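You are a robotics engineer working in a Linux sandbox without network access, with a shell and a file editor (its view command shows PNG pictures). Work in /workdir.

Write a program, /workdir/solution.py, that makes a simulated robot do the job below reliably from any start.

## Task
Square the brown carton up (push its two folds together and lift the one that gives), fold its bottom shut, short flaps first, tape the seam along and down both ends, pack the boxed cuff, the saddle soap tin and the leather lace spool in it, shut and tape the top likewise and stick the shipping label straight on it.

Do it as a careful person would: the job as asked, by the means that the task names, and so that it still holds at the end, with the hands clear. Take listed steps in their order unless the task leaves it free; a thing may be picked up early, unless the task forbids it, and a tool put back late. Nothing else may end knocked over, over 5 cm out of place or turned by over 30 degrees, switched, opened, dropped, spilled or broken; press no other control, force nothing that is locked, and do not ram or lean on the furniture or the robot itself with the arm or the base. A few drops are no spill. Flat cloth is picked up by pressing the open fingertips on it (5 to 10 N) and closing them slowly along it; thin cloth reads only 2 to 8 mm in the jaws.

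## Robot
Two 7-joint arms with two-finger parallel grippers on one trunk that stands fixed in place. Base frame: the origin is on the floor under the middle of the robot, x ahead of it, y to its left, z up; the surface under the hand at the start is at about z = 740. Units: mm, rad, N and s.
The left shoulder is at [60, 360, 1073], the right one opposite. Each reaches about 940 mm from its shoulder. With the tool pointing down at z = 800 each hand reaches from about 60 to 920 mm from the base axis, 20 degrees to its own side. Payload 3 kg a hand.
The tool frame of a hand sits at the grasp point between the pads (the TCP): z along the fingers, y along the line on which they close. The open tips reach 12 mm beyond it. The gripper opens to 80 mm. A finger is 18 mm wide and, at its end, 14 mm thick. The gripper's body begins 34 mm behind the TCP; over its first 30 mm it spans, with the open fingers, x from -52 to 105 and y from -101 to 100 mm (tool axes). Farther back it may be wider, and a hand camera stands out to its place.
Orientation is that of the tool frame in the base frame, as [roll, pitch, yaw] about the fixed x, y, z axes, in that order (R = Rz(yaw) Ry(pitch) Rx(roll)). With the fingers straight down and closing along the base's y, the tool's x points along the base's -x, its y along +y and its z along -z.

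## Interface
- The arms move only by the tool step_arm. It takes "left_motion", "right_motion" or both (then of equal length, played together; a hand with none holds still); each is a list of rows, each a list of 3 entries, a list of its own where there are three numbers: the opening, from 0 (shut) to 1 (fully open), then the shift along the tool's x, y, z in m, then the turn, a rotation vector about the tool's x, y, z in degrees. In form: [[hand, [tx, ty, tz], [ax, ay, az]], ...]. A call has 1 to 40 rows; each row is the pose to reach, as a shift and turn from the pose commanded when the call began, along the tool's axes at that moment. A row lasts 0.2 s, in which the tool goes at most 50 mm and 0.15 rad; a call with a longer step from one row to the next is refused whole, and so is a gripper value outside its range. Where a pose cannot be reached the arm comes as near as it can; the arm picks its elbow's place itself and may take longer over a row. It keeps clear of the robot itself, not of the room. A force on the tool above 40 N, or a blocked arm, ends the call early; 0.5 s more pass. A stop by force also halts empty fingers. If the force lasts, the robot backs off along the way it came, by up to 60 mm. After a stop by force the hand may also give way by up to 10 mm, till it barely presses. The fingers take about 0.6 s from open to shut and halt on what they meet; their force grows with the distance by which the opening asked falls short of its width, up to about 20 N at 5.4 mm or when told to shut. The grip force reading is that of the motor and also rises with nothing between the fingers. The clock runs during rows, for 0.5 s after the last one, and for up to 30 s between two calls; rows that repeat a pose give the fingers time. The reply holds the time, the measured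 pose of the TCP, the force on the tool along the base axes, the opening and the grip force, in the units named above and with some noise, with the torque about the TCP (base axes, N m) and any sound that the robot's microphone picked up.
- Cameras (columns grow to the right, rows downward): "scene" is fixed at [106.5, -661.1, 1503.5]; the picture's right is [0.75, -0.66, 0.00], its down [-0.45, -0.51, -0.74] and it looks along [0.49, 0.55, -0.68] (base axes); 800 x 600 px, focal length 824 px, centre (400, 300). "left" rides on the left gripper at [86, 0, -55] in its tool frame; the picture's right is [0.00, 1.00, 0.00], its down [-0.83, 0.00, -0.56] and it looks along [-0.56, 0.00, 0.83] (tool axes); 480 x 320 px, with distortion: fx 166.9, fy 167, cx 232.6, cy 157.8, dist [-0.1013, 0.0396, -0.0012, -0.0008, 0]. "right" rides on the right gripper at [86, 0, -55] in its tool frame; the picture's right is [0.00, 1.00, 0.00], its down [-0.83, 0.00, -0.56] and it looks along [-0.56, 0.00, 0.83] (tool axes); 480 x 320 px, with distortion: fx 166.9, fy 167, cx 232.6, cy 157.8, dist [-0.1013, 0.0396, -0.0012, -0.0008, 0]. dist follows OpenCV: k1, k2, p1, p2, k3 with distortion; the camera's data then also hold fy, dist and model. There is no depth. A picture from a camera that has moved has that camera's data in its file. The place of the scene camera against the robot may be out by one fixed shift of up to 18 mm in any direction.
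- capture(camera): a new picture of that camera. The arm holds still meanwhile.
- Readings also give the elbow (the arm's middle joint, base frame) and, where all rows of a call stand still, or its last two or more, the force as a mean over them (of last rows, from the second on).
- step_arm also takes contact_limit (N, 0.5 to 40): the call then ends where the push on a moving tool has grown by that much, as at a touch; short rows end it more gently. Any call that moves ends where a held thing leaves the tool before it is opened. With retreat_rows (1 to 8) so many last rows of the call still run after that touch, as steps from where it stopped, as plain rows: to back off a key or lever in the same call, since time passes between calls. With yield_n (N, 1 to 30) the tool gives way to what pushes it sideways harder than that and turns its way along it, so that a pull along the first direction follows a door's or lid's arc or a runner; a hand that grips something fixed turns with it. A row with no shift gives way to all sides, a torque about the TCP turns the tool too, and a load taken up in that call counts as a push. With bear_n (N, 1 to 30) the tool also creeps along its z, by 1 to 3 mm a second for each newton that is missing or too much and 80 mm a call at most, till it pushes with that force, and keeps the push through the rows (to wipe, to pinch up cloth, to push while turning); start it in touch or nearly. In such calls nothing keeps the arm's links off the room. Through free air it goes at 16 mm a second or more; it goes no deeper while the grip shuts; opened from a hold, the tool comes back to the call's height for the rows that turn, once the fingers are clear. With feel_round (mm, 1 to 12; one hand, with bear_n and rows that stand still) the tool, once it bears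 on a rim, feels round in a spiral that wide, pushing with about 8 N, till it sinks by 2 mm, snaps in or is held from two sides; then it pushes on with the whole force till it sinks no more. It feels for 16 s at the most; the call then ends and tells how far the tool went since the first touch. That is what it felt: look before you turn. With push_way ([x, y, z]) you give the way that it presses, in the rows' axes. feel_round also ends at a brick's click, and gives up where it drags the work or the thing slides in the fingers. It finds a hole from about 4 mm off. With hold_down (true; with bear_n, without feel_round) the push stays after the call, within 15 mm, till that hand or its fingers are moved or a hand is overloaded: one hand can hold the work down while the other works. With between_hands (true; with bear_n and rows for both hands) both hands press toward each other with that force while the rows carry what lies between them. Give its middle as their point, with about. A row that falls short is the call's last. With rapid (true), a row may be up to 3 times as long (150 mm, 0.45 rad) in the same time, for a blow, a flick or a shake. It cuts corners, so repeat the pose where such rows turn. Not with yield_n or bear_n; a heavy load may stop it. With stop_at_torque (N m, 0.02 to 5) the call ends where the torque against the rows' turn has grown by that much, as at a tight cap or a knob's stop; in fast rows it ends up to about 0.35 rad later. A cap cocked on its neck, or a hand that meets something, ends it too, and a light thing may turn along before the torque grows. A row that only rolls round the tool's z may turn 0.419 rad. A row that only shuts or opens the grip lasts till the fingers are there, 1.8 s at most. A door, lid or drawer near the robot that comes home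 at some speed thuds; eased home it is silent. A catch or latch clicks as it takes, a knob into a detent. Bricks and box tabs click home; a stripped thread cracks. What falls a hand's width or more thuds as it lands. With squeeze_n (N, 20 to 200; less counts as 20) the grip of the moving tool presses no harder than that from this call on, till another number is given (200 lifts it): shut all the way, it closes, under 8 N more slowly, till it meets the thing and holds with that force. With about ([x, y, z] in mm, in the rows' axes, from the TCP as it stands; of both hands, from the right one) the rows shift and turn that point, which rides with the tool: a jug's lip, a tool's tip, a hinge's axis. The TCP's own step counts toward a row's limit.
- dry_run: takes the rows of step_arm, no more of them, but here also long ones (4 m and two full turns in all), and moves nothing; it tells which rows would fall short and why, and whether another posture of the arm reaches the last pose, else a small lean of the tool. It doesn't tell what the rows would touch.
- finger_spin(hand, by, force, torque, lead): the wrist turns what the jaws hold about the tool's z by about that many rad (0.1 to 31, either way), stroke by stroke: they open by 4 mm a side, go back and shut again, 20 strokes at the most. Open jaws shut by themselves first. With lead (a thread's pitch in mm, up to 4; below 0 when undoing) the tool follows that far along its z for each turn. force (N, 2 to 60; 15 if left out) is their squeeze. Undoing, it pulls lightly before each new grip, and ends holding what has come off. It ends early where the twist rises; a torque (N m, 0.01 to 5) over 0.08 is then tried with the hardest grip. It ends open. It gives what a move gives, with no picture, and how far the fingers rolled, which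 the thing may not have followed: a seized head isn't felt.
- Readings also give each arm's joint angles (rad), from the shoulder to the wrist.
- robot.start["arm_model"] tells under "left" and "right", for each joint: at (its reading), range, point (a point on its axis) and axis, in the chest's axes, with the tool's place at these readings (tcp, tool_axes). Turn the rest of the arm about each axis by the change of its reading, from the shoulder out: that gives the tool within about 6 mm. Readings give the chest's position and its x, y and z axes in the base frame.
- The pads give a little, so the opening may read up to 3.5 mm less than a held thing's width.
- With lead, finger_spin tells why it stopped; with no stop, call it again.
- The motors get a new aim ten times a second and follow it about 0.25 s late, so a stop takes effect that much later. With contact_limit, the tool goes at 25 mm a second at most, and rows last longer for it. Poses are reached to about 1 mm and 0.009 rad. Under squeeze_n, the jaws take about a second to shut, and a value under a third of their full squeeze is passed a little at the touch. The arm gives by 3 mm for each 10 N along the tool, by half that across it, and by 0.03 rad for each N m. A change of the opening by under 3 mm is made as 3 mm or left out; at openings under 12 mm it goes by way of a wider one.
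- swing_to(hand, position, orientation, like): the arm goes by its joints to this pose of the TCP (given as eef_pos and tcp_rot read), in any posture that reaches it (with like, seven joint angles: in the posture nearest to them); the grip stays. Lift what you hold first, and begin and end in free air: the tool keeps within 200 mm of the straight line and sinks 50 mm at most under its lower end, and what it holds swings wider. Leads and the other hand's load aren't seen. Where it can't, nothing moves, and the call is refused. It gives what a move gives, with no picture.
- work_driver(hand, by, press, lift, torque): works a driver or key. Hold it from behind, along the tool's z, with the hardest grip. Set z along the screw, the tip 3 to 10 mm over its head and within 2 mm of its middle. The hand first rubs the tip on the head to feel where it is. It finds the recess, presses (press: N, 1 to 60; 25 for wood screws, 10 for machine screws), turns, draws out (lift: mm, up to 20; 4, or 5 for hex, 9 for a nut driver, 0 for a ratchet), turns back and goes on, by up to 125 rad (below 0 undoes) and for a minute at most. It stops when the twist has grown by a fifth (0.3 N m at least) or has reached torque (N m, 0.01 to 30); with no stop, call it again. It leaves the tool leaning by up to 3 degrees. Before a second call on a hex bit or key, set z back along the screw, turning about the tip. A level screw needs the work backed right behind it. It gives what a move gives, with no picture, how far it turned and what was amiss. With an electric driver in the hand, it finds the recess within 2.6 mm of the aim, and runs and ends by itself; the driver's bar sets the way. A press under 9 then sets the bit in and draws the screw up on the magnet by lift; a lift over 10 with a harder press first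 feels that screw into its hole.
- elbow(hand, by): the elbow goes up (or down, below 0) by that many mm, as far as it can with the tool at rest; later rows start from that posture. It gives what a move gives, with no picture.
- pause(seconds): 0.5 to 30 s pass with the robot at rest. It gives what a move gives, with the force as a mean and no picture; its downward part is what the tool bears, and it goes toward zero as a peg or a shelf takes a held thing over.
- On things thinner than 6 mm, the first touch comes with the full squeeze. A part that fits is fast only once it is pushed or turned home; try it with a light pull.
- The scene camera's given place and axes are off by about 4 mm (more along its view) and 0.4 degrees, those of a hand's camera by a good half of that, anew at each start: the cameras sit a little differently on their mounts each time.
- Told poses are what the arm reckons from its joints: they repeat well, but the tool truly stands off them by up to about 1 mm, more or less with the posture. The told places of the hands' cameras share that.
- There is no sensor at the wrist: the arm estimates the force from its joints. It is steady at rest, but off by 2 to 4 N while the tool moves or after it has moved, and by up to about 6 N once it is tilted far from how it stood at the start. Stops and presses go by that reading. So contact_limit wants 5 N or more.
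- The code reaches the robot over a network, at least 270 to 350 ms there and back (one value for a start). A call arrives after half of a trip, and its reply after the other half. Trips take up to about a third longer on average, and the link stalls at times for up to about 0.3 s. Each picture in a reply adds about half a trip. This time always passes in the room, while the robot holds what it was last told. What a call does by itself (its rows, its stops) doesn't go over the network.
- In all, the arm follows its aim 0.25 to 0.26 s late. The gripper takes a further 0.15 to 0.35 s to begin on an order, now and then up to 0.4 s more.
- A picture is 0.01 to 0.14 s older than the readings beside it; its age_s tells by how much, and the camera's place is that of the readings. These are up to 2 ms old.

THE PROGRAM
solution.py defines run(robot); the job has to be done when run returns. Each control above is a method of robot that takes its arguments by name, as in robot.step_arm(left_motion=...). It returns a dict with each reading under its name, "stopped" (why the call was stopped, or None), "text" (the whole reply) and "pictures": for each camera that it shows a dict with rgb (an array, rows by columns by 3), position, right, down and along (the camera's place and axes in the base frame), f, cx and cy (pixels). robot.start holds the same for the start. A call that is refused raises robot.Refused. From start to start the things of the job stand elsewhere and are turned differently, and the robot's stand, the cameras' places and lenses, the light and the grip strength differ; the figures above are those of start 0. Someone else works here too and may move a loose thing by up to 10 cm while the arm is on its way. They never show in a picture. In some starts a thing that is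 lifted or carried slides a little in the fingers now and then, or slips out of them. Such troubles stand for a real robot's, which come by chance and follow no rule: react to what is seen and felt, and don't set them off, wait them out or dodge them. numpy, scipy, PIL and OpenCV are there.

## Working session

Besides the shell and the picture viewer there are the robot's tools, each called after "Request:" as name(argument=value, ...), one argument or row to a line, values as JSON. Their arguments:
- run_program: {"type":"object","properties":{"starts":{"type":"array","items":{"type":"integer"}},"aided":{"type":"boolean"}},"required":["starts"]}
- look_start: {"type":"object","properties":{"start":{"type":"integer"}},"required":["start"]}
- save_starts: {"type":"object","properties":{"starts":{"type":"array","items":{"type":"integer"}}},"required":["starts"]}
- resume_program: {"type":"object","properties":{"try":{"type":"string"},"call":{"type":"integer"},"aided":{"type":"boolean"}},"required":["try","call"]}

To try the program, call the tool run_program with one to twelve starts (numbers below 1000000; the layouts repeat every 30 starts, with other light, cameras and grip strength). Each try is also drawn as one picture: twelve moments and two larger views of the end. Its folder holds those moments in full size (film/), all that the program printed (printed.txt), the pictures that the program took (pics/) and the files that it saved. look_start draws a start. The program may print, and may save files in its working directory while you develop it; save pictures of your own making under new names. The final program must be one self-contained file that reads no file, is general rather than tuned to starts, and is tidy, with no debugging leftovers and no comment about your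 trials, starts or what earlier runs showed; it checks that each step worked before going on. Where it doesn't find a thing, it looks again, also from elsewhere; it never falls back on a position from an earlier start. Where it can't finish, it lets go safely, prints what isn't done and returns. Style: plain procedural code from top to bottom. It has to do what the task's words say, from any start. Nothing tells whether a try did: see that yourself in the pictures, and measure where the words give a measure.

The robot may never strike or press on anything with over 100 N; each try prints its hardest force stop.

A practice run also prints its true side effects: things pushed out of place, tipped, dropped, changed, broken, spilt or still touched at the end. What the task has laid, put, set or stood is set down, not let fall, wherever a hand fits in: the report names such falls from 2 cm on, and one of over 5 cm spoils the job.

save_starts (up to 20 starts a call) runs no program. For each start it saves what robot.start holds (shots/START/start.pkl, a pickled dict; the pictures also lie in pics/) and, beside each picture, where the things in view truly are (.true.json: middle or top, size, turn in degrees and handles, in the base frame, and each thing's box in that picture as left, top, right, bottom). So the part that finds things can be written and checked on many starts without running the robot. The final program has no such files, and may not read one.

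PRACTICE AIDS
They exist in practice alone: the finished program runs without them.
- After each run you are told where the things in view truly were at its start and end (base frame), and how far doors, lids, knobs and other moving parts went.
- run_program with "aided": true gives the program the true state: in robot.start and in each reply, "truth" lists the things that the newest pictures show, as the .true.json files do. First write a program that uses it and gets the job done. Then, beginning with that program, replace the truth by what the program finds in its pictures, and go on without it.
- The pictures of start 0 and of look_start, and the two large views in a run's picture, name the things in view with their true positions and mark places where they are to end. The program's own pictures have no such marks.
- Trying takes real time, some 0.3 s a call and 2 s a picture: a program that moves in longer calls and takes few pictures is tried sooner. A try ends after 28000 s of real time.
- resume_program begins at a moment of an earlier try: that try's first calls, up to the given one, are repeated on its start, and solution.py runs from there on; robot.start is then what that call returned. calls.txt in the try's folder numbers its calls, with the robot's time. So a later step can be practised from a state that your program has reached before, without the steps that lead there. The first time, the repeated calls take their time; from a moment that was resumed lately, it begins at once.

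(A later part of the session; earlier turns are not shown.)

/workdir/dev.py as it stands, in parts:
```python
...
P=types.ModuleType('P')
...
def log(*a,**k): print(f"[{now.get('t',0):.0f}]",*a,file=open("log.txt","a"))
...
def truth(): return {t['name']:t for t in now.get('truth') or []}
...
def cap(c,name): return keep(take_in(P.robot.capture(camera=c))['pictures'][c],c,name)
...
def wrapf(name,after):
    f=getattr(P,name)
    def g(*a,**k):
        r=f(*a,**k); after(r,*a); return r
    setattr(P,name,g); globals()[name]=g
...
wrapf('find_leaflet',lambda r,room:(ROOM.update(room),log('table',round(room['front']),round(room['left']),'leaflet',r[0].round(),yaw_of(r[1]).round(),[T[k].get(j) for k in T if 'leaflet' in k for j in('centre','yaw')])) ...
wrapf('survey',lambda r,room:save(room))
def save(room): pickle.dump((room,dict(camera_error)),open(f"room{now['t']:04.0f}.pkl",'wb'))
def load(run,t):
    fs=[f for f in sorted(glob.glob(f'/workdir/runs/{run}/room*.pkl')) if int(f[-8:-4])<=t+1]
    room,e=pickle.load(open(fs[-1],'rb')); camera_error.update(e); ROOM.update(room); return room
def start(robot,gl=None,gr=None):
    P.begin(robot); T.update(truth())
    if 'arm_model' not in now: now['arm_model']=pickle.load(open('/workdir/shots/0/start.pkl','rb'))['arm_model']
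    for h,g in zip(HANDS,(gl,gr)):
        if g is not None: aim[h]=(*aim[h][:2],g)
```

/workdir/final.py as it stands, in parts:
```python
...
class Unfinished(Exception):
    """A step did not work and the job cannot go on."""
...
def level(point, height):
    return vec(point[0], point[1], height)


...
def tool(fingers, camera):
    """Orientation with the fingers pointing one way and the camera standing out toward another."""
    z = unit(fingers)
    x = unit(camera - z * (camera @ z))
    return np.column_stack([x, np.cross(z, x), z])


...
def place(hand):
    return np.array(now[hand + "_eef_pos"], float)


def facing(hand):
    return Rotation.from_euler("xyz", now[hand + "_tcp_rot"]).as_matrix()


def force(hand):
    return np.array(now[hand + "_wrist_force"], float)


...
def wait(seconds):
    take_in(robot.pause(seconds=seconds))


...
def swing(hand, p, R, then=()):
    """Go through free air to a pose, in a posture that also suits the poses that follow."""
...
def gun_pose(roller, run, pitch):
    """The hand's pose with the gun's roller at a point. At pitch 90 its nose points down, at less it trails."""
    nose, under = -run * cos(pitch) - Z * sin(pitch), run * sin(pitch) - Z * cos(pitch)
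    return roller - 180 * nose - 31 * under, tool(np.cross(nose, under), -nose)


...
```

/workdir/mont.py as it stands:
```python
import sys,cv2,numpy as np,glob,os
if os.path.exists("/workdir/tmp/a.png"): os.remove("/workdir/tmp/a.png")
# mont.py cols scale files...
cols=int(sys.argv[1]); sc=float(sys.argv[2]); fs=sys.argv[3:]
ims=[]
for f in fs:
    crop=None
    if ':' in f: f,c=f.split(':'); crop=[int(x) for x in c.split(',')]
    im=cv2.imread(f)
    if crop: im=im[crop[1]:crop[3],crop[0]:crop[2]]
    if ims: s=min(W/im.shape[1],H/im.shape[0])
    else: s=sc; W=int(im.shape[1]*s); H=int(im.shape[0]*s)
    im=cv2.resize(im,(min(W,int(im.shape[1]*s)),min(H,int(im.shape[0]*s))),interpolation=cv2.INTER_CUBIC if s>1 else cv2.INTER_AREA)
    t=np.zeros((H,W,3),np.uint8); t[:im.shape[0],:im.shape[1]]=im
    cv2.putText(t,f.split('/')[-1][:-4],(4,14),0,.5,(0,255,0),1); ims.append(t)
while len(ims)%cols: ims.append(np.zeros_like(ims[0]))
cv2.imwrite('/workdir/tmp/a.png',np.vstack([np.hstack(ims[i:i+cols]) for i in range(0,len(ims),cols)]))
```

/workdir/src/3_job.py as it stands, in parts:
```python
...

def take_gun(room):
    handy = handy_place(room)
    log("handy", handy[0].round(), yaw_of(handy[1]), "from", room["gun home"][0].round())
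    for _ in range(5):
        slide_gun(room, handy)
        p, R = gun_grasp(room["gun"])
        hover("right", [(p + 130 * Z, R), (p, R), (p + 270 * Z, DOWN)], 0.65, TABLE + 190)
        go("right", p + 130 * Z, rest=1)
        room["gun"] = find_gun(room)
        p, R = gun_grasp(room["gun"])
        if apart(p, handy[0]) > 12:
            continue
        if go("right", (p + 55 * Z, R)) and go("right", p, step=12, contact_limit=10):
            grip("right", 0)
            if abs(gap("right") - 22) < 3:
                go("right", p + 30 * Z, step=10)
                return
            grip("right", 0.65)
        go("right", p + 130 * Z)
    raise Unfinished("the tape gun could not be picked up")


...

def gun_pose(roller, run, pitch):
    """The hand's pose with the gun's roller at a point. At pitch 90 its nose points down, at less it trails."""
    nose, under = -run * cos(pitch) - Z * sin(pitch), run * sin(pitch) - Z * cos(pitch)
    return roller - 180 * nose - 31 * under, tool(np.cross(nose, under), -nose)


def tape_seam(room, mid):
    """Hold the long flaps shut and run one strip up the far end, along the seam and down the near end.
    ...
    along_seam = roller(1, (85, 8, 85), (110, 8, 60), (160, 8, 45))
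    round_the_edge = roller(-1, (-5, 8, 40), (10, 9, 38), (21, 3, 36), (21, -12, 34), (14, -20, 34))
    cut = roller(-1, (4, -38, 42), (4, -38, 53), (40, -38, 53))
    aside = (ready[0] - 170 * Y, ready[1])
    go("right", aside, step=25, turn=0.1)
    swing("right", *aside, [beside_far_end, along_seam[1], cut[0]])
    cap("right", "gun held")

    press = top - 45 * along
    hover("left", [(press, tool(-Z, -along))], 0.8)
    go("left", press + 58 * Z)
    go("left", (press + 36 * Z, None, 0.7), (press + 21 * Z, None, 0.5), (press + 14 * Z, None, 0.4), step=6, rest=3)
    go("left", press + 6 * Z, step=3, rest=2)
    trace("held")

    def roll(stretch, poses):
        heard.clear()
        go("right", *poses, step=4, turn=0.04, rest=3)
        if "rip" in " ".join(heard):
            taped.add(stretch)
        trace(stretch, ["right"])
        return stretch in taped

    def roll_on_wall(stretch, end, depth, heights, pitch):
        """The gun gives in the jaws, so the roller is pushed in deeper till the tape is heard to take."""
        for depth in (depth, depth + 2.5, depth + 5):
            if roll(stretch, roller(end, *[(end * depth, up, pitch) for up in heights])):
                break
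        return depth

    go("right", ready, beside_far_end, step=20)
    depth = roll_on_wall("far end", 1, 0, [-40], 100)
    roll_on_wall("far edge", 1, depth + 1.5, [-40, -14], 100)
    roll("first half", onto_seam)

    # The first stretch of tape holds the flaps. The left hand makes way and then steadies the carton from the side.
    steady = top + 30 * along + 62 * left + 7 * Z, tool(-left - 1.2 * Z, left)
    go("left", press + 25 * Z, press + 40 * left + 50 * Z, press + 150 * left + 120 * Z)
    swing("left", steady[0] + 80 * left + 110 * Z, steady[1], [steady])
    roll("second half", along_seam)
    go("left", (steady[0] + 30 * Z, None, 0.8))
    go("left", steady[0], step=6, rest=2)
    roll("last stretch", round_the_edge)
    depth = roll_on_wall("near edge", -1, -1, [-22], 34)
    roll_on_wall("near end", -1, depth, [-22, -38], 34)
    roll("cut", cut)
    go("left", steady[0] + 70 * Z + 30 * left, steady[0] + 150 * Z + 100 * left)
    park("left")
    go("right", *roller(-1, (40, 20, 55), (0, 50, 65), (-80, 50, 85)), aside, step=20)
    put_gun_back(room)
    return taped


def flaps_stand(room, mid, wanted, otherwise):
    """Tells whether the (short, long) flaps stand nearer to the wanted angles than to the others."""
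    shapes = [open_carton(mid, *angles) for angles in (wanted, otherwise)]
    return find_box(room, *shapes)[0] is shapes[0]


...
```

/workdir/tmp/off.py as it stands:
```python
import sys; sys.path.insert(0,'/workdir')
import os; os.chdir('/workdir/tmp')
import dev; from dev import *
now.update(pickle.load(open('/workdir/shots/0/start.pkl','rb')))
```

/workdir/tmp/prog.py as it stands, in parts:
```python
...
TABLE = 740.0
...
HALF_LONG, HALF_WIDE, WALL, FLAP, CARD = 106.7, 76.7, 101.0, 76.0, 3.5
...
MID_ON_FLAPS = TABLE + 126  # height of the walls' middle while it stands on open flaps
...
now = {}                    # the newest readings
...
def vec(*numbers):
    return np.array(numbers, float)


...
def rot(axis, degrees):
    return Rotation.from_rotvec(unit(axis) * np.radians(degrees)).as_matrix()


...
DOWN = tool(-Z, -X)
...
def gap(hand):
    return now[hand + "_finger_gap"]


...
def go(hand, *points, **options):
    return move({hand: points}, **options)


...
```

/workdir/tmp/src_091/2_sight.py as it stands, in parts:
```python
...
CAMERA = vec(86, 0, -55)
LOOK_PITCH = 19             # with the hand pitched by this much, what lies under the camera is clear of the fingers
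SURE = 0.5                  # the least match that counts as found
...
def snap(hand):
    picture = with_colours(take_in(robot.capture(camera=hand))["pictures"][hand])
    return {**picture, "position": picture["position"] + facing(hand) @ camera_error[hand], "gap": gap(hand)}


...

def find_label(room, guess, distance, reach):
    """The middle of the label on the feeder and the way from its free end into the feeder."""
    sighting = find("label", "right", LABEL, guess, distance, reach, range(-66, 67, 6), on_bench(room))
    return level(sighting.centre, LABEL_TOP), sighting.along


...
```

Request:
resume_program(
  try="092_start213",
  call=259,
  aided=true,
)

```text
start 213: the program ran to its end; ended at 580 s after 37 calls; force stops 0; side effects: order carton back bottom is still touched; order carton front bottom is still touched; order gun is still touched; picture: runs/093_start213/film.png
truly, at the start (base frame, mm): brown carton middle [501.0, 174.0, 742.0], turned -88.0 degrees; boxed cuff middle [368.0, 520.0, 758.0], turned -25.0 degrees; brown carton inside top [456.0, 173.0, 818.0], turned -88.0 degrees; saddle soap tin middle [376.0, 388.0, 753.0], turned 1.0 degrees; leather lace spool middle [565.0, 373.0, 758.0], turned -115.0 degrees; shipping label middle [572.0, -289.0, 815.0], turned -110.0 degrees; brown carton back top flap middle [593.0, 27.0, 751.0], turned to 0.0 degrees (shut 90.0, open 0.0); carton leaflet middle [794.0, 74.0, 873.0], turned -90.0 degrees; brown carton back wall middle [505.0, 24.0, 751.0], turned to 178.0 degrees (shut 90.0, open 0.0); brown carton back bottom flap middle [416.0, 22.0, 751.0], turned to 0.0 degrees (shut 90.0, open 0.0); label feeder middle [597.0, -298.0, 777.0], turned -110.0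 degrees; brown carton front top flap middle [589.0, 176.0, 742.0], turned to 0.0 degrees (shut 90.0, open 0.0); brown carton left top flap middle [585.0, 206.0, 748.0], turned to 0.0 degrees (shut 90.0, open 0.0); brown carton left wall middle [500.0, 204.0, 748.0], turned to 2.0 degrees (shut 90.0, open 0.0); brown carton front bottom flap middle [412.0, 172.0, 742.0], turned to 0.0 degrees (shut 90.0, open 0.0); brown carton left bottom flap middle [415.0, 202.0, 748.0], turned to 0.0 degrees (shut 90.0, open 0.0)
truly, at the end (base frame, mm): brown carton middle [484.0, 90.0, 866.0], turned 0.0 degrees; boxed cuff middle [354.0, 652.0, 758.0], turned 0.0 degrees; brown carton inside top [484.0, 166.0, 911.0], turned 0.0 degrees; saddle soap tin middle [472.0, 653.0, 753.0], turned 1.0 degrees; leather lace spool middle [594.0, 652.0, 758.0], turned -115.0 degrees; brown carton left bottom flap middle [419.0, 165.0, 910.0], turned to 94.3 degrees (shut 90.0, open 0.0); brown carton front bottom flap middle [484.0, 128.0, 917.0], turned to 90.4 degrees (shut 90.0, open 0.0); brown carton back bottom flap middle [491.0, 205.0, 917.0], turned to 90.3 degrees (shut 90.0, open 0.0); red tape gun middle [718.0, 176.0, 967.0], turned 149.0 degrees; brown carton left wall middle [381.0, 166.0, 866.0], turned to 87.4 degrees (shut 90.0, open 0.0); brown carton back wall middle [491.0, 243.0, 866.0], turned to 92.6 degrees (shut 90.0, open 0.0); brown carton right bottom flap middle [556.0, 168.0, 913.0], turned to 90.9 degrees (shut 90.0, open 0.0); brown carton left top flap middle [381.0, 166.0, 781.0], turned to -0.0 degrees (shut 90.0, open 0.0); brown carton right wall middle [594.0, 167.0, 866.0], turned to 87.4 degrees (shut 90.0, open 0.0); brown carton front top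 flap middle [484.0, 91.0, 778.0], turned to 1.3 degrees (shut 90.0, open 0.0); brown carton back top flap middle [491.0, 243.0, 778.0], turned to 0.8 degrees (shut 90.0, open 0.0)
truly, parts that move: brown carton back top flap turns from 90 (shut) to 0 (open) degrees: 0 at the start, 0 to 1.2 on the way, 0.8 at the end; brown carton back wall turns from 90 (shut) to 0 (open) degrees: 178 at the start, 45 to 178 on the way, 92.6 at the end; brown carton back bottom flap turns from 90 (shut) to 0 (open) degrees: 0 at the start, -0.2 to 90.3 on the way, 90.3 at the end; brown carton front top flap turns from 90 (shut) to 0 (open) degrees: 0 at the start, 0 to 1.4 on the way, 1.3 at the end; brown carton left top flap turns from 90 (shut) to 0 (open) degrees: 0 at the start, 0 to 0 on the way, -0 at the end; brown carton left wall turns from 90 (shut) to 0 (open) degrees: 2 at the start, 2 to 135 on the way, 87.4 at the end; brown carton front bottom flap turns from 90 (shut) to 0 (open) degrees: 0 at the start, 0 to 90.4 on the way, 90.4 at the end; brown carton left bottom flap turns from 90 (shut) to 0 (open) degrees: 0 at the start, 0 to 155.3 on the way, 94.3 at the end
start F [ 4.8 -1.5  0. ] T [-0.6   0.39  0.69] g 22.1 ff 20.9 ffL 0.0  [0.2 0.4 0.  1.8 1.7 1.3 1.2]
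beside F [ 4.4 -0.3 -0.5] T [-0.45  0.27  0.72] g 22.1 ff 21.9 ffL 0.1  [0.5 0.7 0.1 1.4 1.9 1.1 1.1]
100 -8 F [ 9.3 -0.2 -1.2] T [-0.26 -0.17  0.83] g 22.1 ff 21.8 ffL 0.1  [0.5 0.7 0.1 1.5 1.9 1.1 1. ]
100 -5 F [ 8.6 -0.2 -1.1] T [-0.24 -0.29  0.61] g 22.3 ff 21.0 ffL 0.0  [0.5 0.7 0.1 1.5 1.9 1.1 1. ]
100 -2 F [ 8.4 -0.7 -0.6] T [-0.29 -0.3   0.51] g 22.6 ff 21.4 ffL 0.1  [0.5 0.7 0.1 1.5 1.9 1.1 1. ]
100 2 F [ 8.1 -1.4  0.2] T [-0.31 -0.31  0.46] g 23.1 ff 20.7 ffL 0.0  [0.5 0.7 0.1 1.5 1.9 1.1 1. ]
sq150 F [ 7.7 -1.7  0.5] T [-0.44 -0.29  0.41] g 23.1 ff 21.1 ffL 0.0  [0.5 0.7 0.1 1.5 1.9 1.1 1. ]
sq200 F [ 7.9 -1.7  0.3] T [-0.44 -0.3   0.43] g 23.1 ff 20.6 ffL 0.1  [0.5 0.7 0.1 1.5 1.9 1.1 1. ]
beside F [ 3.9 -0.6  1.5] T [-0.59  0.22  0.69] g 22.1 ff 20.9 ffL 0.0  [0.4 0.9 0.1 1.3 1.8 1.1 1.3]
112 -8 F [7.7 0.5 1.2] T [-0.63 -0.28  0.45] g 22.2 ff 21.0 ffL 0.0  [0.4 0.8 0.1 1.3 1.8 1.1 1.3]
112 -5 F [6.6 0.7 0.5] T [-0.53 -0.32  0.44] g 22.5 ff 20.9 ffL 0.0  [0.4 0.8 0.1 1.3 1.8 1.1 1.3]
112 -2 F [ 7.8 -0.8  0.8] T [-0.5  -0.28  0.55] g 22.8 ff 21.4 ffL 0.1  [0.4 0.8 0.1 1.4 1.8 1.1 1.3]
112 2 F [ 8.5 -1.1  0.5] T [-0.42 -0.24  0.58] g 23.2 ff 20.7 ffL 0.0  [0.4 0.8 0.1 1.4 1.8 1.1 1.3]
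beside F [ 4.1  0.  -0.5] T [-0.47  0.18  0.64] g 22.1 ff 20.5 ffL 0.0  [0.4 1.  0.1 1.1 1.8 1.1 1.6]
124 -8 F [ 8.1 -0.9 -1. ] T [-0.34 -0.36  0.57] g 22.3 ff 21.9 ffL 0.1  [0.4 1.  0.1 1.2 1.8 1.1 1.5]
124 -5 F [ 7.8 -0.8  0. ] T [-0.48 -0.43  0.52] g 22.6 ff 21.2 ffL 0.0  [0.4 0.9 0.1 1.2 1.8 1.1 1.5]
124 -2 F [ 7.  -1.  -0.2] T [-0.47 -0.44  0.41] g 23.1 ff 21.2 ffL 0.1  [0.4 0.9 0.1 1.2 1.8 1.1 1.5]
124 2 F [ 7.4 -2.3 -0.4] T [-0.39 -0.31  0.38] g 23.7 ff 20.9 ffL 0.1  [0.4 0.9 0.1 1.2 1.8 1.1 1.5]
```

```bash
cd /workdir && ls runs/092_start213/*gun_held*png runs/092_start209/*gun_held*png runs/092_start202/*gun_held*png runs/091_start209/*gun_held*png; python mont.py 3 1 runs/092_start213/*gun_held*png runs/092_start209/*gun_held*png runs/092_start202/*gun_held*png; python - <<'E'
import json,glob,numpy as np
for f in sorted(glob.glob('runs/09[12]_start*/*gun_held*.json')):
    d=json.load(open(f)); p,R=map(np.array,d['tcp'])
    for t in d['truth'] or []:
        if 'gun' in t['name']: print(f[5:22],'centre',((np.array(t['centre'])-p)@R).round(1),'handle',[((np.array(h)-p)@R).round(1) for h in t.get('handles',[])])
E
```

```text
runs/091_start209/v42_gun_held.png
runs/091_start209/v49_gun_held.png
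runs/091_start209/v56_gun_held.png
runs/092_start202/v42_gun_held.png
runs/092_start202/v74_gun_held.png
runs/092_start209/v42_gun_held.png
runs/092_start209/v49_gun_held.png
runs/092_start213/v41_gun_held.png
runs/092_start213/v50_gun_held.png
091_start203/v48_ centre [-38.1  17.1   2.1] handle [array([55.3, -0.2, -4.1])]
091_start203/v80_ centre [-38.8  17.2  -0.3] handle [array([54.8,  0.9, -2.4])]
091_start204/v41_ centre [-37.6  17.1   0.3] handle [array([55.9,  0.3, -0.7])]
091_start204/v73_ centre [-38.1  17.7  -0.4] handle [array([55.3, -0. , -0.1])]
091_start205/v48_ centre [-39.3  16.7  -0.8] handle [array([54.3,  0.2, -0.1])]
091_start205/v82_ centre [-38.3  16.8  -0.4] handle [array([55.1, -0.5, -0.2])]
091_start208/v41_ centre [-41.2  16.8   3.3] handle [array([52.2, -0.5, -3.8])]
091_start208/v73_ centre [-39.8  16.7   0.7] handle [array([53.7, -0.2, -0.2])]
091_start209/v42_ centre [-39.6  17.6   3.9] handle [array([53.9,  0.9, -5.1])]
091_start209/v49_ centre [-39.3  17.8   2.4] handle [array([54.1,  0.3, -2.5])]
091_start209/v56_ centre [-38.7  17.3   8.6] handle [array([ 52.7,  -0.1, -11.4])]
091_start210/v41_ centre [-38.4  17.8  -0.2] handle [array([55. ,  0.5, -0.2])]
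091_start210/v73_ centre [-38.7  17.3  -0.3] handle [array([54.7, -0. , -0. ])]
092_start200/v41_ centre [-38.4  17.5  -0.5] handle [array([54.9,  0. , -0.3])]
092_start200/v81_ centre [-39.   17.6  -0.1] handle [array([54.3,  0.1, -0.1])]
092_start202/v42_ centre [-38.6  17.7   0.2] handle [array([54.8,  0.4, -0. ])]
092_start202/v74_ centre [-40.   17.3   0.2] handle [array([54.5,  0.4,  0.4])]
092_start209/v42_ centre [-38.9  17.8   4.7] handle [array([54.5,  0.2, -6. ])]
092_start209/v49_ centre [-38.   17.9   6.7] handle [array([53.5,  0.9, -8.7])]
092_start213/v41_ centre [-37.5  17.3  11.8] handle [array([ 51.9,   0.4, -16.3])]
092_start213/v50_ centre [-35.9  17.   12.6] handle [array([ 52.5,   0.6, -16.7])]
092_start214/v43_ centre [-38.6  17.7  -1.3] handle [array([54.9,  1.2, -1.8])]
092_start214/v78_ centre [-40.6  17.7  -2.2] handle [array([52.9,  0.5, -2.2])]
```

View /workdir/tmp/a.png

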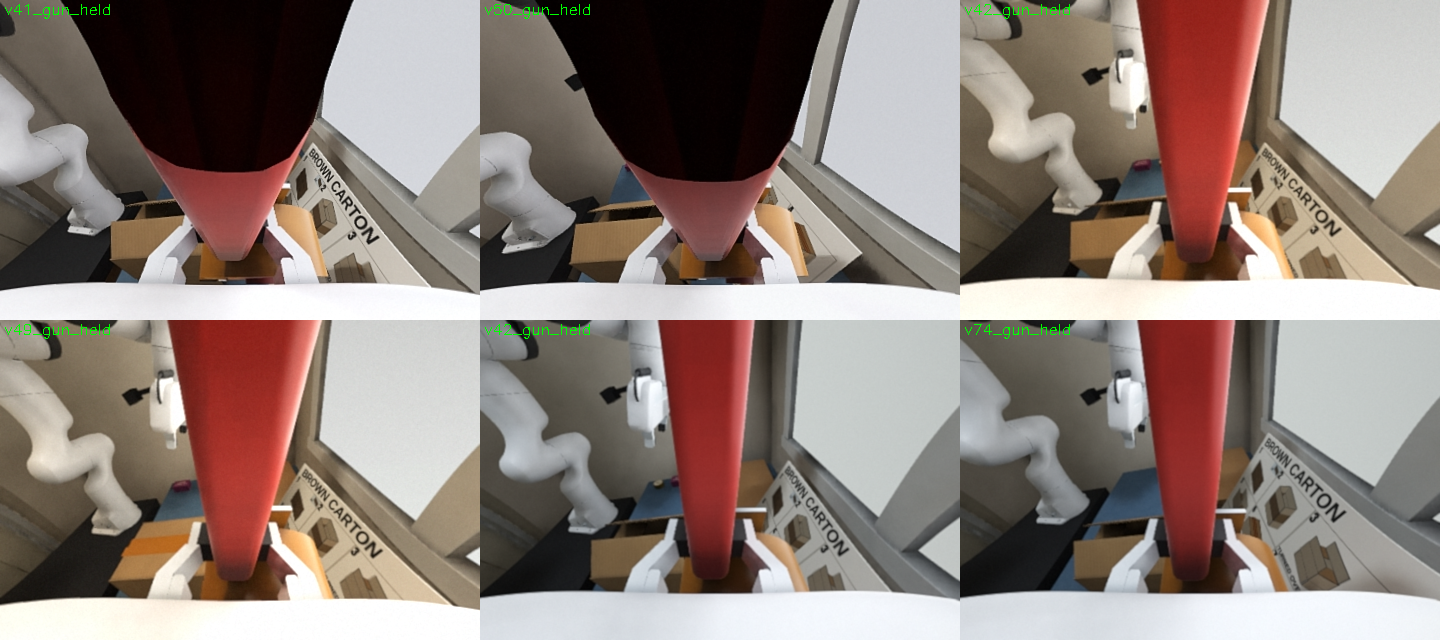

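```bash
cd /workdir; awk '$2>470 && $2<500' runs/092_start213/calls.txt | tr '\n' ';'; grep "see gun" runs/092_start213/log.txt | head -3
```

```text
233 472.4 s step_arm;234 474.2 s step_arm;235 475.5 s swing_to;236 476.7 s step_arm;237 477.0 s capture;238 480.6 s swing_to;239 481.8 s step_arm;240 482.1 s capture;241 483.7 s step_arm;242 486.6 s step_arm;243 489.2 s step_arm;244 490.8 s step_arm;245 496.0 s step_arm;246 498.4 s swing_to;[464] see gun [ 392. -354.] 96.4 err [-1.2  2.3] 0.4 
[477] see gun [ 404. -217.] 96.6 err [-0.9  2.5] 0.6 
[482] see gun [ 405. -218.] 96.3 err [0.  1.5] 0.3 
```

```bash
cd /workdir && cat > solution.py <<'E'
import sys; sys.path.insert(0,'/workdir')
import dev; from dev import *
def run(robot):
    start(robot,1,0); room=load('092_start213',480)
    mid=MID_ON_FLAPS; centre,along=room['box']; top=level(centre,mid+53)
    def roller(end,*points):
        edge=top+end*(HALF_LONG+CARD/2)*along
        return [gun_pose(edge-a*along+u*Z,-along,p) for a,u,p in points]
    def st(tag):
        cap('right',tag); t=truth().get('red tape gun'); p,R=place('right'),facing('right')
        h=(vec(*t['handles'][0])-p)@R; c=(vec(*t['centre'])-p)@R
        print(f"{now['t']:.1f}",tag,'droop',round(np.degrees(np.arctan2(c[2]-h[2],h[0]-c[0])),1),h.round(1),'F',force('right').round(1),'T',np.round(now['right_torque'],2),'g',gap('right'),now['right_finger_force'])
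    st('gripped')
    p=place('right')
    go('right',p+5*Z,step=5); st('up5')
    go('right',p+15*Z,step=5); st('up15')
    go('right',p+30*Z,step=10); st('up30')
    go('right',p+70*Z,step=10); st('up70')
    for i in range(3): wait(3); st('wait')
E
```

```text
(no output)
```

Request:
resume_program(
  try="092_start213",
  call=243,
  aided=true,
)

```text
start 213: the program ran to its end; ended at 509 s after 15 calls; force stops 0; side effects: order gun is still touched; picture: runs/094_start213/film.png
truly, at the start (base frame, mm): brown carton middle [501.0, 174.0, 742.0], turned -88.0 degrees; boxed cuff middle [368.0, 520.0, 758.0], turned -25.0 degrees; brown carton inside top [456.0, 173.0, 818.0], turned -88.0 degrees; saddle soap tin middle [376.0, 388.0, 753.0], turned 1.0 degrees; leather lace spool middle [565.0, 373.0, 758.0], turned -115.0 degrees; shipping label middle [572.0, -289.0, 815.0], turned -110.0 degrees; brown carton back top flap middle [593.0, 27.0, 751.0], turned to 0.0 degrees (shut 90.0, open 0.0); carton leaflet middle [794.0, 74.0, 873.0], turned -90.0 degrees; brown carton back wall middle [505.0, 24.0, 751.0], turned to 178.0 degrees (shut 90.0, open 0.0); brown carton back bottom flap middle [416.0, 22.0, 751.0], turned to 0.0 degrees (shut 90.0, open 0.0); label feeder middle [597.0, -298.0, 777.0], turned -110.0 degrees; brown carton front top flap middle [589.0, 176.0, 742.0], turned to 0.0 degrees (shut 90.0, open 0.0); brown carton left top flap middle [585.0, 206.0, 748.0], turned to 0.0 degrees (shut 90.0, open 0.0); brown carton left wall middle [500.0, 204.0, 748.0], turned to 2.0 degrees (shut 90.0, open 0.0); brown carton front bottom flap middle [412.0, 172.0, 742.0], turned to 0.0 degrees (shut 90.0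, open 0.0); brown carton left bottom flap middle [415.0, 202.0, 748.0], turned to 0.0 degrees (shut 90.0, open 0.0)
truly, at the end (base frame, mm): brown carton middle [484.0, 89.0, 866.0], turned 0.0 degrees; boxed cuff middle [354.0, 652.0, 758.0], turned 0.0 degrees; brown carton inside top [485.0, 166.0, 911.0], turned 0.0 degrees; saddle soap tin middle [472.0, 653.0, 753.0], turned 1.0 degrees; leather lace spool middle [594.0, 652.0, 758.0], turned -115.0 degrees; shipping label middle [572.0, -289.0, 815.0], turned -110.0 degrees; red tape gun middle [384.0, -183.0, 830.0], turned 96.0 degrees; brown carton back bottom flap middle [491.0, 214.0, 943.0], turned to 47.7 degrees (shut 90.0, open 0.0); label feeder middle [597.0, -298.0, 777.0], turned -110.0 degrees; brown carton right bottom flap middle [556.0, 167.0, 913.0], turned to 91.0 degrees (shut 90.0, open 0.0); brown carton front bottom flap middle [484.0, 116.0, 944.0], turned to 45.0 degrees (shut 90.0, open 0.0); brown carton back wall middle [491.0, 243.0, 866.0], turned to 92.6 degrees (shut 90.0, open 0.0); brown carton left bottom flap middle [419.0, 164.0, 910.0], turned to 94.4 degrees (shut 90.0, open 0.0); brown carton front top flap middle [484.0, 90.0, 778.0], turned to 0.7 degrees (shut 90.0, open 0.0); brown carton left wall middle [381.0, 166.0, 866.0], turned to 87.4 degrees (shut 90.0, open 0.0); brown carton back top flap middle [491.0, 242.0, 778.0], turned to 0.6 degrees (shut 90.0, open 0.0)
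truly, parts that move: brown carton back top flap turns from 90 (shut) to 0 (open) degrees: 0 at the start, 0 to 0.6 on the way, 0.6 at the end; brown carton back wall turns from 90 (shut) to 0 (open) degrees: 178 at the start, 45 to 178 on the way, 92.6 at the end; brown carton back bottom flap turns from 90 (shut) to 0 (open) degrees: 0 at the start, -0.2 to 82.6 on the way, 47.7 at the end; brown carton front top flap turns from 90 (shut) to 0 (open) degrees: 0 at the start, 0 to 0.8 on the way, 0.7 at the end; brown carton left top flap turns from 90 (shut) to 0 (open) degrees: 0 at the start, 0 to 0 on the way, -0 at the end; brown carton left wall turns from 90 (shut) to 0 (open) degrees: 2 at the start, 2 to 135 on the way, 87.4 at the end; brown carton front bottom flap turns from 90 (shut) to 0 (open) degrees: 0 at the start, 0 to 78.3 on the way, 45 at the end; brown carton left bottom flap turns from 90 (shut) to 0 (open) degrees: 0 at the start, 0 to 155.3 on the way, 94.4 at the end
489.2 gripped droop 0.1 [55.  -0.4 -0.1] F [0.6 0.4 1.5] T [-0.07  0.25  0.07] g 22.1 21.3
490.7 up5 droop 1.0 [54.7  0.6 -0.7] F [ 1.3  0.7 -0.9] T [ 0.06  0.02 -0.01] g 22.1 20.5
492.4 up15 droop 5.4 [53.8 -0.6 -5.8] F [ 2.   3.  -2.1] T [-0.53  0.19 -0.02] g 22.1 21.0
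494.0 up30 droop 9.7 [54.  -0.3 -8.8] F [ 2.1  0.8 -3.3] T [-0.24  0.09 -0.03] g 22.1 21.0
496.1 up70 droop 12.6 [ 53.8   0.7 -11.4] F [ 1.2  1.  -3.2] T [-0.31  0.11 -0.03] g 22.1 21.1
500.3 wait droop 12.8 [ 52.8   0.7 -11.4] F [ 1.3  0.8 -3.2] T [-0.29  0.12 -0.03] g 22.1 21.6
504.5 wait droop 12.8 [ 52.8   0.7 -11.4] F [ 1.4  0.9 -3.2] T [-0.29  0.13 -0.02] g 22.1 21.0
508.7 wait droop 12.8 [ 52.8   0.7 -11.4] F [ 1.4  0.8 -3.1] T [-0.31  0.16  0.  ] g 22.1 21.3
```

```bash
cd /workdir && cat > tmp/t6.py <<'E'
from off import *
def gun_droop(picture):
    lens = np.array([[picture["f"], 0, picture["cx"]], [0, picture["fy"], picture["cy"]], [0, 0, 1]])
    rgb = cv2.undistort(np.uint8(picture["rgb"]), lens, np.array(picture["dist"]))
    red, green, blue = np.log(cv2.GaussianBlur(np.float32(rgb), (0, 0), 0.7) + 6).transpose(2, 0, 1)
    handle = (green - (red + blue) / 2 < -0.14) | (red < 3)
    rows, middle = np.arange(10, 200), round(picture["cx"])
    widths = handle[rows, middle:].argmin(axis=1) + handle[rows, middle - 1::-1].argmin(axis=1)
    slope, width = theilslopes(widths, rows - picture["cy"], method="joint")[:2]
    return np.degrees(np.arctan2(0.83,0.56) - np.arctan(-width / slope / picture["fy"])), np.median(np.abs(widths-width-slope*(rows-picture['cy']))),width,slope
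fs=sorted(glob.glob('/workdir/runs/0[89]*_start*/*gun_held*.json'))+sorted(glob.glob('/workdir/runs/094*/v*.json'))
for f in fs:
    d=json.load(open(f)); p,R=map(np.array,d['tcp']); d['rgb']=cv2.imread(f[:-4]+'png')[:,:,::-1]
    t=[t for t in d['truth'] or [] if 'gun' in t['name'] and 'handles' in t]
    if not t: continue
    t=t[0]; h=(vec(*t['handles'][0])-p)@R; c=(vec(*t['centre'])-p)@R
    tr=np.degrees(np.arctan2(c[2]-h[2],h[0]-c[0])); m=gun_droop(d)
    print(f[14:31],f'true {tr:5.1f} vp {m[0]:5.1f} err {m[0]-tr:5.1f} res {m[1]:.1f} w {m[2]:.1f} sl {m[3]:.3f} x {h[0]:.1f}')
E
cd tmp && python t6.py
```

```text
080_start41/v32_g true   0.1 vp  -1.0 err  -1.0 res 0.5 w 70.7 sl -0.275 x 54.2
080_start41/v61_g true   0.5 vp  -0.8 err  -1.4 res 0.5 w 71.6 sl -0.280 x 54.5
080_start53/v32_g true  -0.2 vp  -3.1 err  -2.9 res 0.9 w 73.4 sl -0.263 x 53.3
080_start53/v63_g true   0.0 vp  -4.0 err  -4.0 res 0.8 w 74.7 sl -0.258 x 55.4
084_start31/v39_g true   2.6 vp   0.7 err  -1.8 res 0.4 w 63.5 sl -0.264 x 53.1
084_start31/v64_g true  -0.2 vp  -1.8 err  -1.6 res 0.4 w 61.7 sl -0.233 x 52.7
084_start36/v33_g true  -0.3 vp  -1.8 err  -1.4 res 0.4 w 75.6 sl -0.286 x 54.5
084_start36/v55_g true   0.0 vp  -1.7 err  -1.7 res 0.4 w 75.3 sl -0.286 x 54.9
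085_start36/v03_g true  -0.7 vp  -2.1 err  -1.4 res 0.5 w 77.4 sl -0.289 x 54.0
086_start36/v03_g true   0.2 vp  -2.0 err  -2.2 res 0.4 w 75.1 sl -0.281 x 53.0
087_start200/v37_ true   3.8 vp   2.1 err  -1.7 res 0.7 w 76.4 sl -0.333 x 53.6
087_start201/v46_ true   0.1 vp  -1.8 err  -2.0 res 0.4 w 67.5 sl -0.254 x 55.1
087_start201/v79_ true   3.1 vp   0.6 err  -2.5 res 0.4 w 72.0 sl -0.298 x 54.5
087_start203/v42_ true   0.7 vp  -2.0 err  -2.7 res 0.4 w 65.1 sl -0.244 x 55.3
087_start203/v67_ true   0.7 vp  -1.9 err  -2.7 res 0.4 w 66.1 sl -0.248 x 55.2
087_start206/v35_ true  -0.1 vp  -2.1 err  -2.0 res 0.4 w 68.9 sl -0.257 x 55.2
087_start206/v59_ true  -0.4 vp  -2.8 err  -2.4 res 0.2 w 69.0 sl -0.250 x 56.1
087_start207/v35_ true   0.1 vp  -2.3 err  -2.4 res 0.5 w 67.5 sl -0.250 x 54.5
087_start207/v58_ true   0.6 vp  -2.4 err  -2.9 res 0.5 w 67.8 sl -0.250 x 55.8
091_start203/v48_ true   3.8 vp   1.8 err  -2.0 res 0.6 w 71.5 sl -0.309 x 55.3
091_start203/v80_ true   1.3 vp  -1.1 err  -2.5 res 0.5 w 68.2 sl -0.264 x 54.8
091_start204/v41_ true   0.6 vp  -1.7 err  -2.3 res 0.7 w 80.1 sl -0.304 x 55.9
091_start204/v73_ true  -0.2 vp  -2.2 err  -2.0 res 0.6 w 80.9 sl -0.300 x 55.3
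091_start205/v48_ true  -0.5 vp  -1.7 err  -1.3 res 0.4 w 69.8 sl -0.264 x 54.3
091_start205/v82_ true  -0.1 vp  -2.1 err  -2.0 res 0.4 w 69.7 sl -0.260 x 55.1
091_start208/v41_ true   4.3 vp   2.6 err  -1.7 res 0.5 w 71.3 sl -0.317 x 52.2
091_start208/v73_ true   0.6 vp  -1.5 err  -2.1 res 0.2 w 65.5 sl -0.250 x 53.7
091_start209/v42_ true   5.5 vp   3.2 err  -2.3 res 0.6 w 72.9 sl -0.331 x 53.9
091_start209/v49_ true   3.0 vp   1.0 err  -2.0 res 0.6 w 67.5 sl -0.283 x 54.1
091_start209/v56_ true  12.3 vp  11.1 err  -1.2 res 1.4 w 97.8 sl -0.588 x 52.7
091_start210/v41_ true   0.0 vp  -2.1 err  -2.1 res 0.5 w 73.5 sl -0.274 x 55.0
091_start210/v73_ true  -0.2 vp  -2.1 err  -1.9 res 0.4 w 73.6 sl -0.275 x 54.7
092_start200/v41_ true  -0.2 vp  -1.8 err  -1.7 res 0.5 w 71.1 sl -0.268 x 54.9
092_start200/v81_ true  -0.0 vp  -1.9 err  -1.9 res 0.5 w 70.7 sl -0.266 x 54.3
092_start202/v42_ true   0.1 vp  -2.4 err  -2.6 res 0.4 w 61.9 sl -0.228 x 54.8
092_start202/v74_ true  -0.1 vp  -2.5 err  -2.3 res 0.4 w 62.6 sl -0.230 x 54.5
092_start209/v42_ true   6.6 vp   4.3 err  -2.3 res 0.8 w 75.3 sl -0.356 x 54.5
092_start209/v49_ true   9.6 vp   7.6 err  -2.0 res 1.0 w 82.7 sl -0.439 x 53.5
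092_start213/v41_ true  17.5 vp  12.8 err  -4.6 res 3.5 w 150.0 sl -0.958 x 51.9
092_start213/v50_ true  18.3 vp   9.2 err  -9.2 res 3.4 w 161.0 sl -0.905 x 52.5
092_start214/v43_ true   0.3 vp  -2.1 err  -2.4 res 0.5 w 68.9 sl -0.257 x 54.9
092_start214/v78_ true   0.0 vp  -3.0 err  -3.1 res 0.4 w 69.0 sl -0.248 x 52.9
094_start213/v00_ true   0.1 vp  -0.8 err  -0.8 res 0.4 w 69.5 sl -0.273 x 55.0
094_start213/v01_ true   1.0 vp   0.3 err  -0.7 res 0.3 w 70.7 sl -0.288 x 54.7
094_start213/v02_ true   5.4 vp   4.0 err  -1.4 res 0.3 w 77.0 sl -0.360 x 53.8
094_start213/v03_ true   9.7 vp   9.6 err  -0.1 res 0.3 w 90.6 sl -0.516 x 54.0
094_start213/v04_ true  12.6 vp  12.7 err   0.1 res 0.5 w 103.9 sl -0.661 x 53.8
094_start213/v05_ true  12.8 vp  12.8 err   0.1 res 0.3 w 104.5 sl -0.667 x 52.8
094_start213/v06_ true  12.8 vp  12.7 err  -0.0 res 0.7 w 104.8 sl -0.667 x 52.8
094_start213/v07_ true  12.8 vp  12.8 err   0.1 res 0.5 w 105.3 sl -0.673 x 52.8
```

```bash
cd /workdir/tmp && cat > t6.py <<'E'
from off import *
def gun_droop(picture,r0,r1,th):
    lens = np.array([[picture["f"], 0, picture["cx"]], [0, picture["fy"], picture["cy"]], [0, 0, 1]])
    rgb = cv2.undistort(np.uint8(picture["rgb"]), lens, np.array(picture["dist"]))
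    red, green, blue = np.log(cv2.GaussianBlur(np.float32(rgb), (0, 0), 0.7) + 6).transpose(2, 0, 1)
    handle = (green - (red + blue) / 2 < th) | (red < 3)
    rows, middle = np.arange(r0,r1), round(picture["cx"])
    widths = handle[rows, middle:].argmin(axis=1) + handle[rows, middle - 1::-1].argmin(axis=1)
    slope, width = theilslopes(widths, rows - picture["cy"], method="joint")[:2]
    return np.degrees(np.arctan2(0.83,0.56) - np.arctan(-width / slope / picture["fy"])),widths
fs=sorted(glob.glob('/workdir/runs/0[89]*_start*/*gun_held*.json'))+sorted(glob.glob('/workdir/runs/094*/v*.json'))
D=[]
for f in fs:
    d=json.load(open(f)); p,R=map(np.array,d['tcp']); d['rgb']=cv2.imread(f[:-4]+'png')[:,:,::-1]
    t=[t for t in d['truth'] or [] if 'gun' in t['name'] and 'handles' in t]
    if not t: continue
    t=t[0]; h=(vec(*t['handles'][0])-p)@R; c=(vec(*t['centre'])-p)@R
    D.append((np.degrees(np.arctan2(c[2]-h[2],h[0]-c[0])),d,f))
tr=np.array([x[0] for x in D])
for r0,r1,th in((10,200,-.14),(60,200,-.14),(100,205,-.14),(130,210,-.14),(60,200,-.25),(100,205,-.25),(60,200,-.08)):
    e=np.array([gun_droop(x[1],r0,r1,th)[0] for x in D])-tr
    print(r0,r1,th,'small mean %.1f sd %.2f min %.1f max %.1f'%(e[tr<8].mean(),e[tr<8].std(),e[tr<8].min(),e[tr<8].max()),'large',e[tr>=8].round(1))
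for x in D:
    if x[0]>17 or 'start202' in x[2]: print(round(x[0]),gun_droop(x[1],10,230,-.14)[1][::10])
E
python t6.py
```

```text
10 200 -0.14 small mean -2.0 sd 0.62 min -4.0 max -0.7 large [-1.2 -2.  -4.6 -9.2 -0.1  0.1  0.1 -0.   0.1]
60 200 -0.14 small mean -2.5 sd 0.91 min -4.8 max -0.4 large [-2.3 -3.2 -2.6 -6.  -0.   0.4  0.4  0.5  0.6]
100 205 -0.14 small mean -2.7 sd 1.15 min -6.2 max -0.3 large [-2.2 -3.1 -0.1 -1.6  0.1  0.4  0.4  0.5  0.6]
130 210 -0.14 small mean -2.4 sd 0.87 min -5.0 max -0.8 large [ 1.4 -1.   0.9 -0.2 -0.1  0.4  0.1  0.4  0.6]
60 200 -0.25 small mean -3.6 sd 1.60 min -9.1 max 0.5 large [-2.9 -3.2  0.6 -2.6  0.2  0.7  0.7  0.7  0.6]
100 205 -0.25 small mean -3.3 sd 1.96 min -8.4 max 1.8 large [-2.5 -3.2  2.4  1.6  1.3  1.1  1.2  1.4  1.3]
60 200 -0.08 small mean -2.0 sd 0.87 min -4.3 max -0.2 large [-2.5 -3.3 -3.8 -6.4 -0.5  0.1  0.1  0.2  0.3]
0 [97 94 91 89 86 84 82 79 77 75 72 70 69 66 63 69 60 56 54 53 50 49]
0 [97 95 93 90 87 85 82 80 79 76 74 71 69 67 65 63 60 57 54 54 50 48]
17 [287 278 269 260 252 243 235 227 220 211 201 190 181 170 161 147 136 124
 113 101  88  76]
18 [292 284 275 266 257 249 245 235 226 219 212 202 192 181 168 157 150 133
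 121 106  93  78]
```

```bash
cd /workdir && python - <<'E'
s=open('src/2_sight.py').read()
a='def find_label(room, guess, distance, reach):'
s=s.replace(a,'''def gun_droop():
    """How far the held gun has tipped nose down in the jaws, from where the edges of its handle meet in a picture."""
    for _ in range(4):
        picture = snap("right")
        lens = np.array([[picture["f"], 0, picture["cx"]], [0, picture["fy"], picture["cy"]], [0, 0, 1]])
        rgb = cv2.undistort(np.uint8(picture["rgb"]), lens, np.array(picture["dist"]))
        red, green, blue = np.log(cv2.GaussianBlur(np.float32(rgb), (0, 0), 0.7) + 6).transpose(2, 0, 1)
        handle = (green - (red + blue) / 2 < -0.14) | (red < 3)
        rows, middle = np.arange(10, 210), round(picture["cx"])
        widths = handle[rows, middle:].argmin(axis=1) + handle[rows, middle - 1::-1].argmin(axis=1) - 4
        usable = (widths > 20) & (widths < 150)
        if usable.sum() > 30:
            rows, widths = rows[usable] - picture["cy"], widths[usable]
            slope, width = theilslopes(widths, rows, method="joint")[:2]
            droop = np.degrees(np.arctan2(-slope * picture["fy"], width)) - CAMERA_TILT
            if -5 < droop < 22 and np.median(np.abs(widths - width - slope * rows)) < 2:
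                return droop
        go("right", place("right") + 25 * Z - 15 * Y, rest=2)
    raise Unfinished("the tape gun is not in the hand as it should be")


'''+a)
s=s.replace('''LOOK_PITCH = 19 ''','''CAMERA_TILT = 34
LOOK_PITCH = 19 ''')
open('src/2_sight.py','w').write(s)
s=open('src/3_job.py').read()
def rep(a,b):
    global s
    assert s.count(a)==1,(s.count(a),a)
    s=s.replace(a,b)
rep("def gun_pose(roller, run, pitch):","def gun_pose(roller, run, pitch, droop):")
rep("tool(np.cross(nose, under), -nose)\n","tool(np.cross(nose, under), -nose) @ rot(Y, -droop)\n")
a=s.index('    take_gun(room)\n    go("right", place("right") + 120'); b=s.index('    press = top - 45 * along')
s=s[:a]+'''    take_gun(room)
    centre, along = room["box"]
    top, left, taped, droop = level(centre, mid + 53), np.cross(Z, along), set(), 0

    def roller(end, *points):
        """The roller so far past the far (1) or near (-1) end's edge and so high above it, at this pitch."""
        edge = top + end * (HALF_LONG + CARD / 2) * along
        return [gun_pose(edge - ahead * along + up * Z, -along, pitch, droop) for ahead, up, pitch in points]

    (p, R), = roller(1, (-20, 50, 100))
    aside = (p - 170 * Y, R)
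    go("right", place("right") + 120 * Z, (place("right") + 270 * Z, DOWN), aside, step=25, turn=0.1)
    swing("right", *aside, roller(1, (-20, -40, 100), (110, 8, 60)) + roller(-1, (4, -38, 42)))
    droop = gun_droop()
    log("droop", round(droop, 1))

'''+s[b:]
rep('go("right", ready, beside_far_end, step=20)','go("right", *roller(1, (-20, 50, 100), (-20, -40, 100)), step=20)')
rep('roll("first half", onto_seam)','roll("first half", roller(1, (-14, -6, 100), (-14, 8, 102), (-3, 14, 104), (10, 8, 108), (65, 8, 110)))')
rep('roll("second half", along_seam)','roll("second half", roller(1, (85, 8, 85), (110, 8, 60), (160, 8, 45)))')
rep('roll("last stretch", round_the_edge)','roll("last stretch", roller(-1, (-5, 8, 40), (10, 9, 38), (21, 3, 36), (21, -12, 34), (14, -20, 34)))')
rep('roll("cut", cut)','roll("cut", roller(-1, (4, -38, 42), (4, -38, 53), (40, -38, 53)))')
open('src/3_job.py','w').write(s)
d=open('dev.py').read()
d=d.replace("wrapf('survey',","""def _dr(r):
    t=truth().get('red tape gun')
    if t and 'handles' in t:
        h,c=((vec(*x)-place('right'))@facing('right') for x in(t['handles'][0],t['centre'])); log('droop true',round(np.degrees(np.arctan2(c[2]-h[2],h[0]-c[0])),1),'x',h[0].round(1),'ff',now['right_finger_force'])
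wrapf('gun_droop',_dr)
wrapf('survey',""")
open('dev.py','w').write(d)
E
cat > solution.py <<'E'
import sys; sys.path.insert(0,'/workdir')
import dev; from dev import *
def run(robot):
    start(robot,1,0); room=load('092_start213',480)
    room['gun']=(level(place('right'),TABLE),-facing('right')[:,0])
    P.take_gun=lambda room: go('right',place('right')+30*Z,step=10)
    print(P.tape_seam(room,MID_ON_FLAPS))
    P.flaps_stand(room,MID_ON_FLAPS,(90,90),(92,46))
E
```

```text
(no output)
```

Request:
resume_program(
  try="092_start213",
  call=243,
  aided=true,
)

```text
start 213: the program ran to its end; ended at 621 s after 44 calls; force stops 0; side effects: none; picture: runs/095_start213/film.png
truly, at the start (base frame, mm): brown carton middle [501.0, 174.0, 742.0], turned -88.0 degrees; boxed cuff middle [368.0, 520.0, 758.0], turned -25.0 degrees; brown carton inside top [456.0, 173.0, 818.0], turned -88.0 degrees; saddle soap tin middle [376.0, 388.0, 753.0], turned 1.0 degrees; leather lace spool middle [565.0, 373.0, 758.0], turned -115.0 degrees; shipping label middle [572.0, -289.0, 815.0], turned -110.0 degrees; brown carton back top flap middle [593.0, 27.0, 751.0], turned to 0.0 degrees (shut 90.0, open 0.0); carton leaflet middle [794.0, 74.0, 873.0], turned -90.0 degrees; brown carton back wall middle [505.0, 24.0, 751.0], turned to 178.0 degrees (shut 90.0, open 0.0); brown carton back bottom flap middle [416.0, 22.0, 751.0], turned to 0.0 degrees (shut 90.0, open 0.0); label feeder middle [597.0, -298.0, 777.0], turned -110.0 degrees; brown carton front top flap middle [589.0, 176.0, 742.0], turned to 0.0 degrees (shut 90.0, open 0.0); brown carton left top flap middle [585.0, 206.0, 748.0], turned to 0.0 degrees (shut 90.0, open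 0.0); brown carton left wall middle [500.0, 204.0, 748.0], turned to 2.0 degrees (shut 90.0, open 0.0); brown carton front bottom flap middle [412.0, 172.0, 742.0], turned to 0.0 degrees (shut 90.0, open 0.0); brown carton left bottom flap middle [415.0, 202.0, 748.0], turned to 0.0 degrees (shut 90.0, open 0.0)
truly, at the end (base frame, mm): brown carton middle [485.0, 92.0, 866.0], turned 0.0 degrees; boxed cuff middle [354.0, 652.0, 758.0], turned 0.0 degrees; brown carton inside top [485.0, 169.0, 911.0], turned 0.0 degrees; saddle soap tin middle [472.0, 653.0, 753.0], turned 1.0 degrees; leather lace spool middle [594.0, 652.0, 758.0], turned -115.0 degrees; shipping label middle [572.0, -289.0, 815.0], turned -110.0 degrees; red tape gun middle [384.0, -180.0, 769.0], turned 96.0 degrees; brown carton back bottom flap middle [492.0, 208.0, 917.0], turned to 90.3 degrees (shut 90.0, open 0.0); brown carton right bottom flap middle [557.0, 171.0, 913.0], turned to 90.9 degrees (shut 90.0, open 0.0); label feeder middle [597.0, -298.0, 777.0], turned -110.0 degrees; brown carton back wall middle [491.0, 246.0, 866.0], turned to 92.6 degrees (shut 90.0, open 0.0); brown carton front bottom flap middle [485.0, 131.0, 917.0], turned to 90.3 degrees (shut 90.0, open 0.0); brown carton left bottom flap middle [420.0, 167.0, 910.0], turned to 94.3 degrees (shut 90.0, open 0.0); brown carton right wall middle [595.0, 170.0, 866.0], turned to 87.4 degrees (shut 90.0, open 0.0); brown carton left wall middle [382.0, 169.0, 866.0], turned to 87.4 degrees (shut 90.0, open 0.0); brown carton front top flap middle [485.0, 93.0, 778.0], turned to 0.2 degrees (shut 90.0, open 0.0)
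truly, parts that move: brown carton back top flap turns from 90 (shut) to 0 (open) degrees: 0 at the start, 0 to 2 on the way, 2 at the end; brown carton back wall turns from 90 (shut) to 0 (open) degrees: 178 at the start, 92.6 to 178 on the way, 92.6 at the end; brown carton back bottom flap turns from 90 (shut) to 0 (open) degrees: 0 at the start, 0 to 90.4 on the way, 90.3 at the end; brown carton front top flap turns from 90 (shut) to 0 (open) degrees: 0 at the start, 0 to 1.1 on the way, 0.2 at the end; brown carton left top flap turns from 90 (shut) to 0 (open) degrees: 0 at the start, 0 to 0 on the way, -0 at the end; brown carton left wall turns from 90 (shut) to 0 (open) degrees: 2 at the start, 2 to 87.4 on the way, 87.4 at the end; brown carton front bottom flap turns from 90 (shut) to 0 (open) degrees: 0 at the start, 0 to 90.4 on the way, 90.3 at the end; brown carton left bottom flap turns from 90 (shut) to 0 (open) degrees: 0 at the start, 0 to 94.4 on the way, 94.3 at the end
[563] !! ['roll:1252', 'tape_seam:1277'] None [' row 30 (row 30: joint 5 at its end (1 is at the shoulder); short by 4.0 mm and 0.017 rad)']
[564] !! ['roll:1252', 'roll_on_wall:1261'] None ['n: row 3 (row 3: joint 5 at its end (1 is at the shoulder); short by 5.0 mm and 0.017 rad)']
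[566] !! ['roll:1252', 'roll_on_wall:1261'] None ['n: row 2 (row 2: joint 5 at its end (1 is at the shoulder); short by 3.0 mm and 0.017 rad)']
[567] !! ['roll:1252', 'roll_on_wall:1261'] None ['n: row 2 (row 2: joint 5 at its end (1 is at the shoulder); short by 4.0 mm and 0.017 rad)']
[568] !! ['roll:1252', 'roll_on_wall:1261'] None ['n: row 3 (row 3: joint 5 at its end (1 is at the shoulder); short by 5.0 mm and 0.035 rad)']
[570] !! ['roll:1252', 'roll_on_wall:1261'] None ['n: row 3 (row 3: joint 5 at its end (1 is at the shoulder); short by 5.0 mm and 0.035 rad)']
[571] !! ['roll:1252', 'roll_on_wall:1261'] None ['n: row 2 (row 2: joint 5 at its end (1 is at the shoulder); short by 5.0 mm and 0.035 rad)']
{'first half', 'far end', 'far edge', 'second half', 'last stretch'}
```

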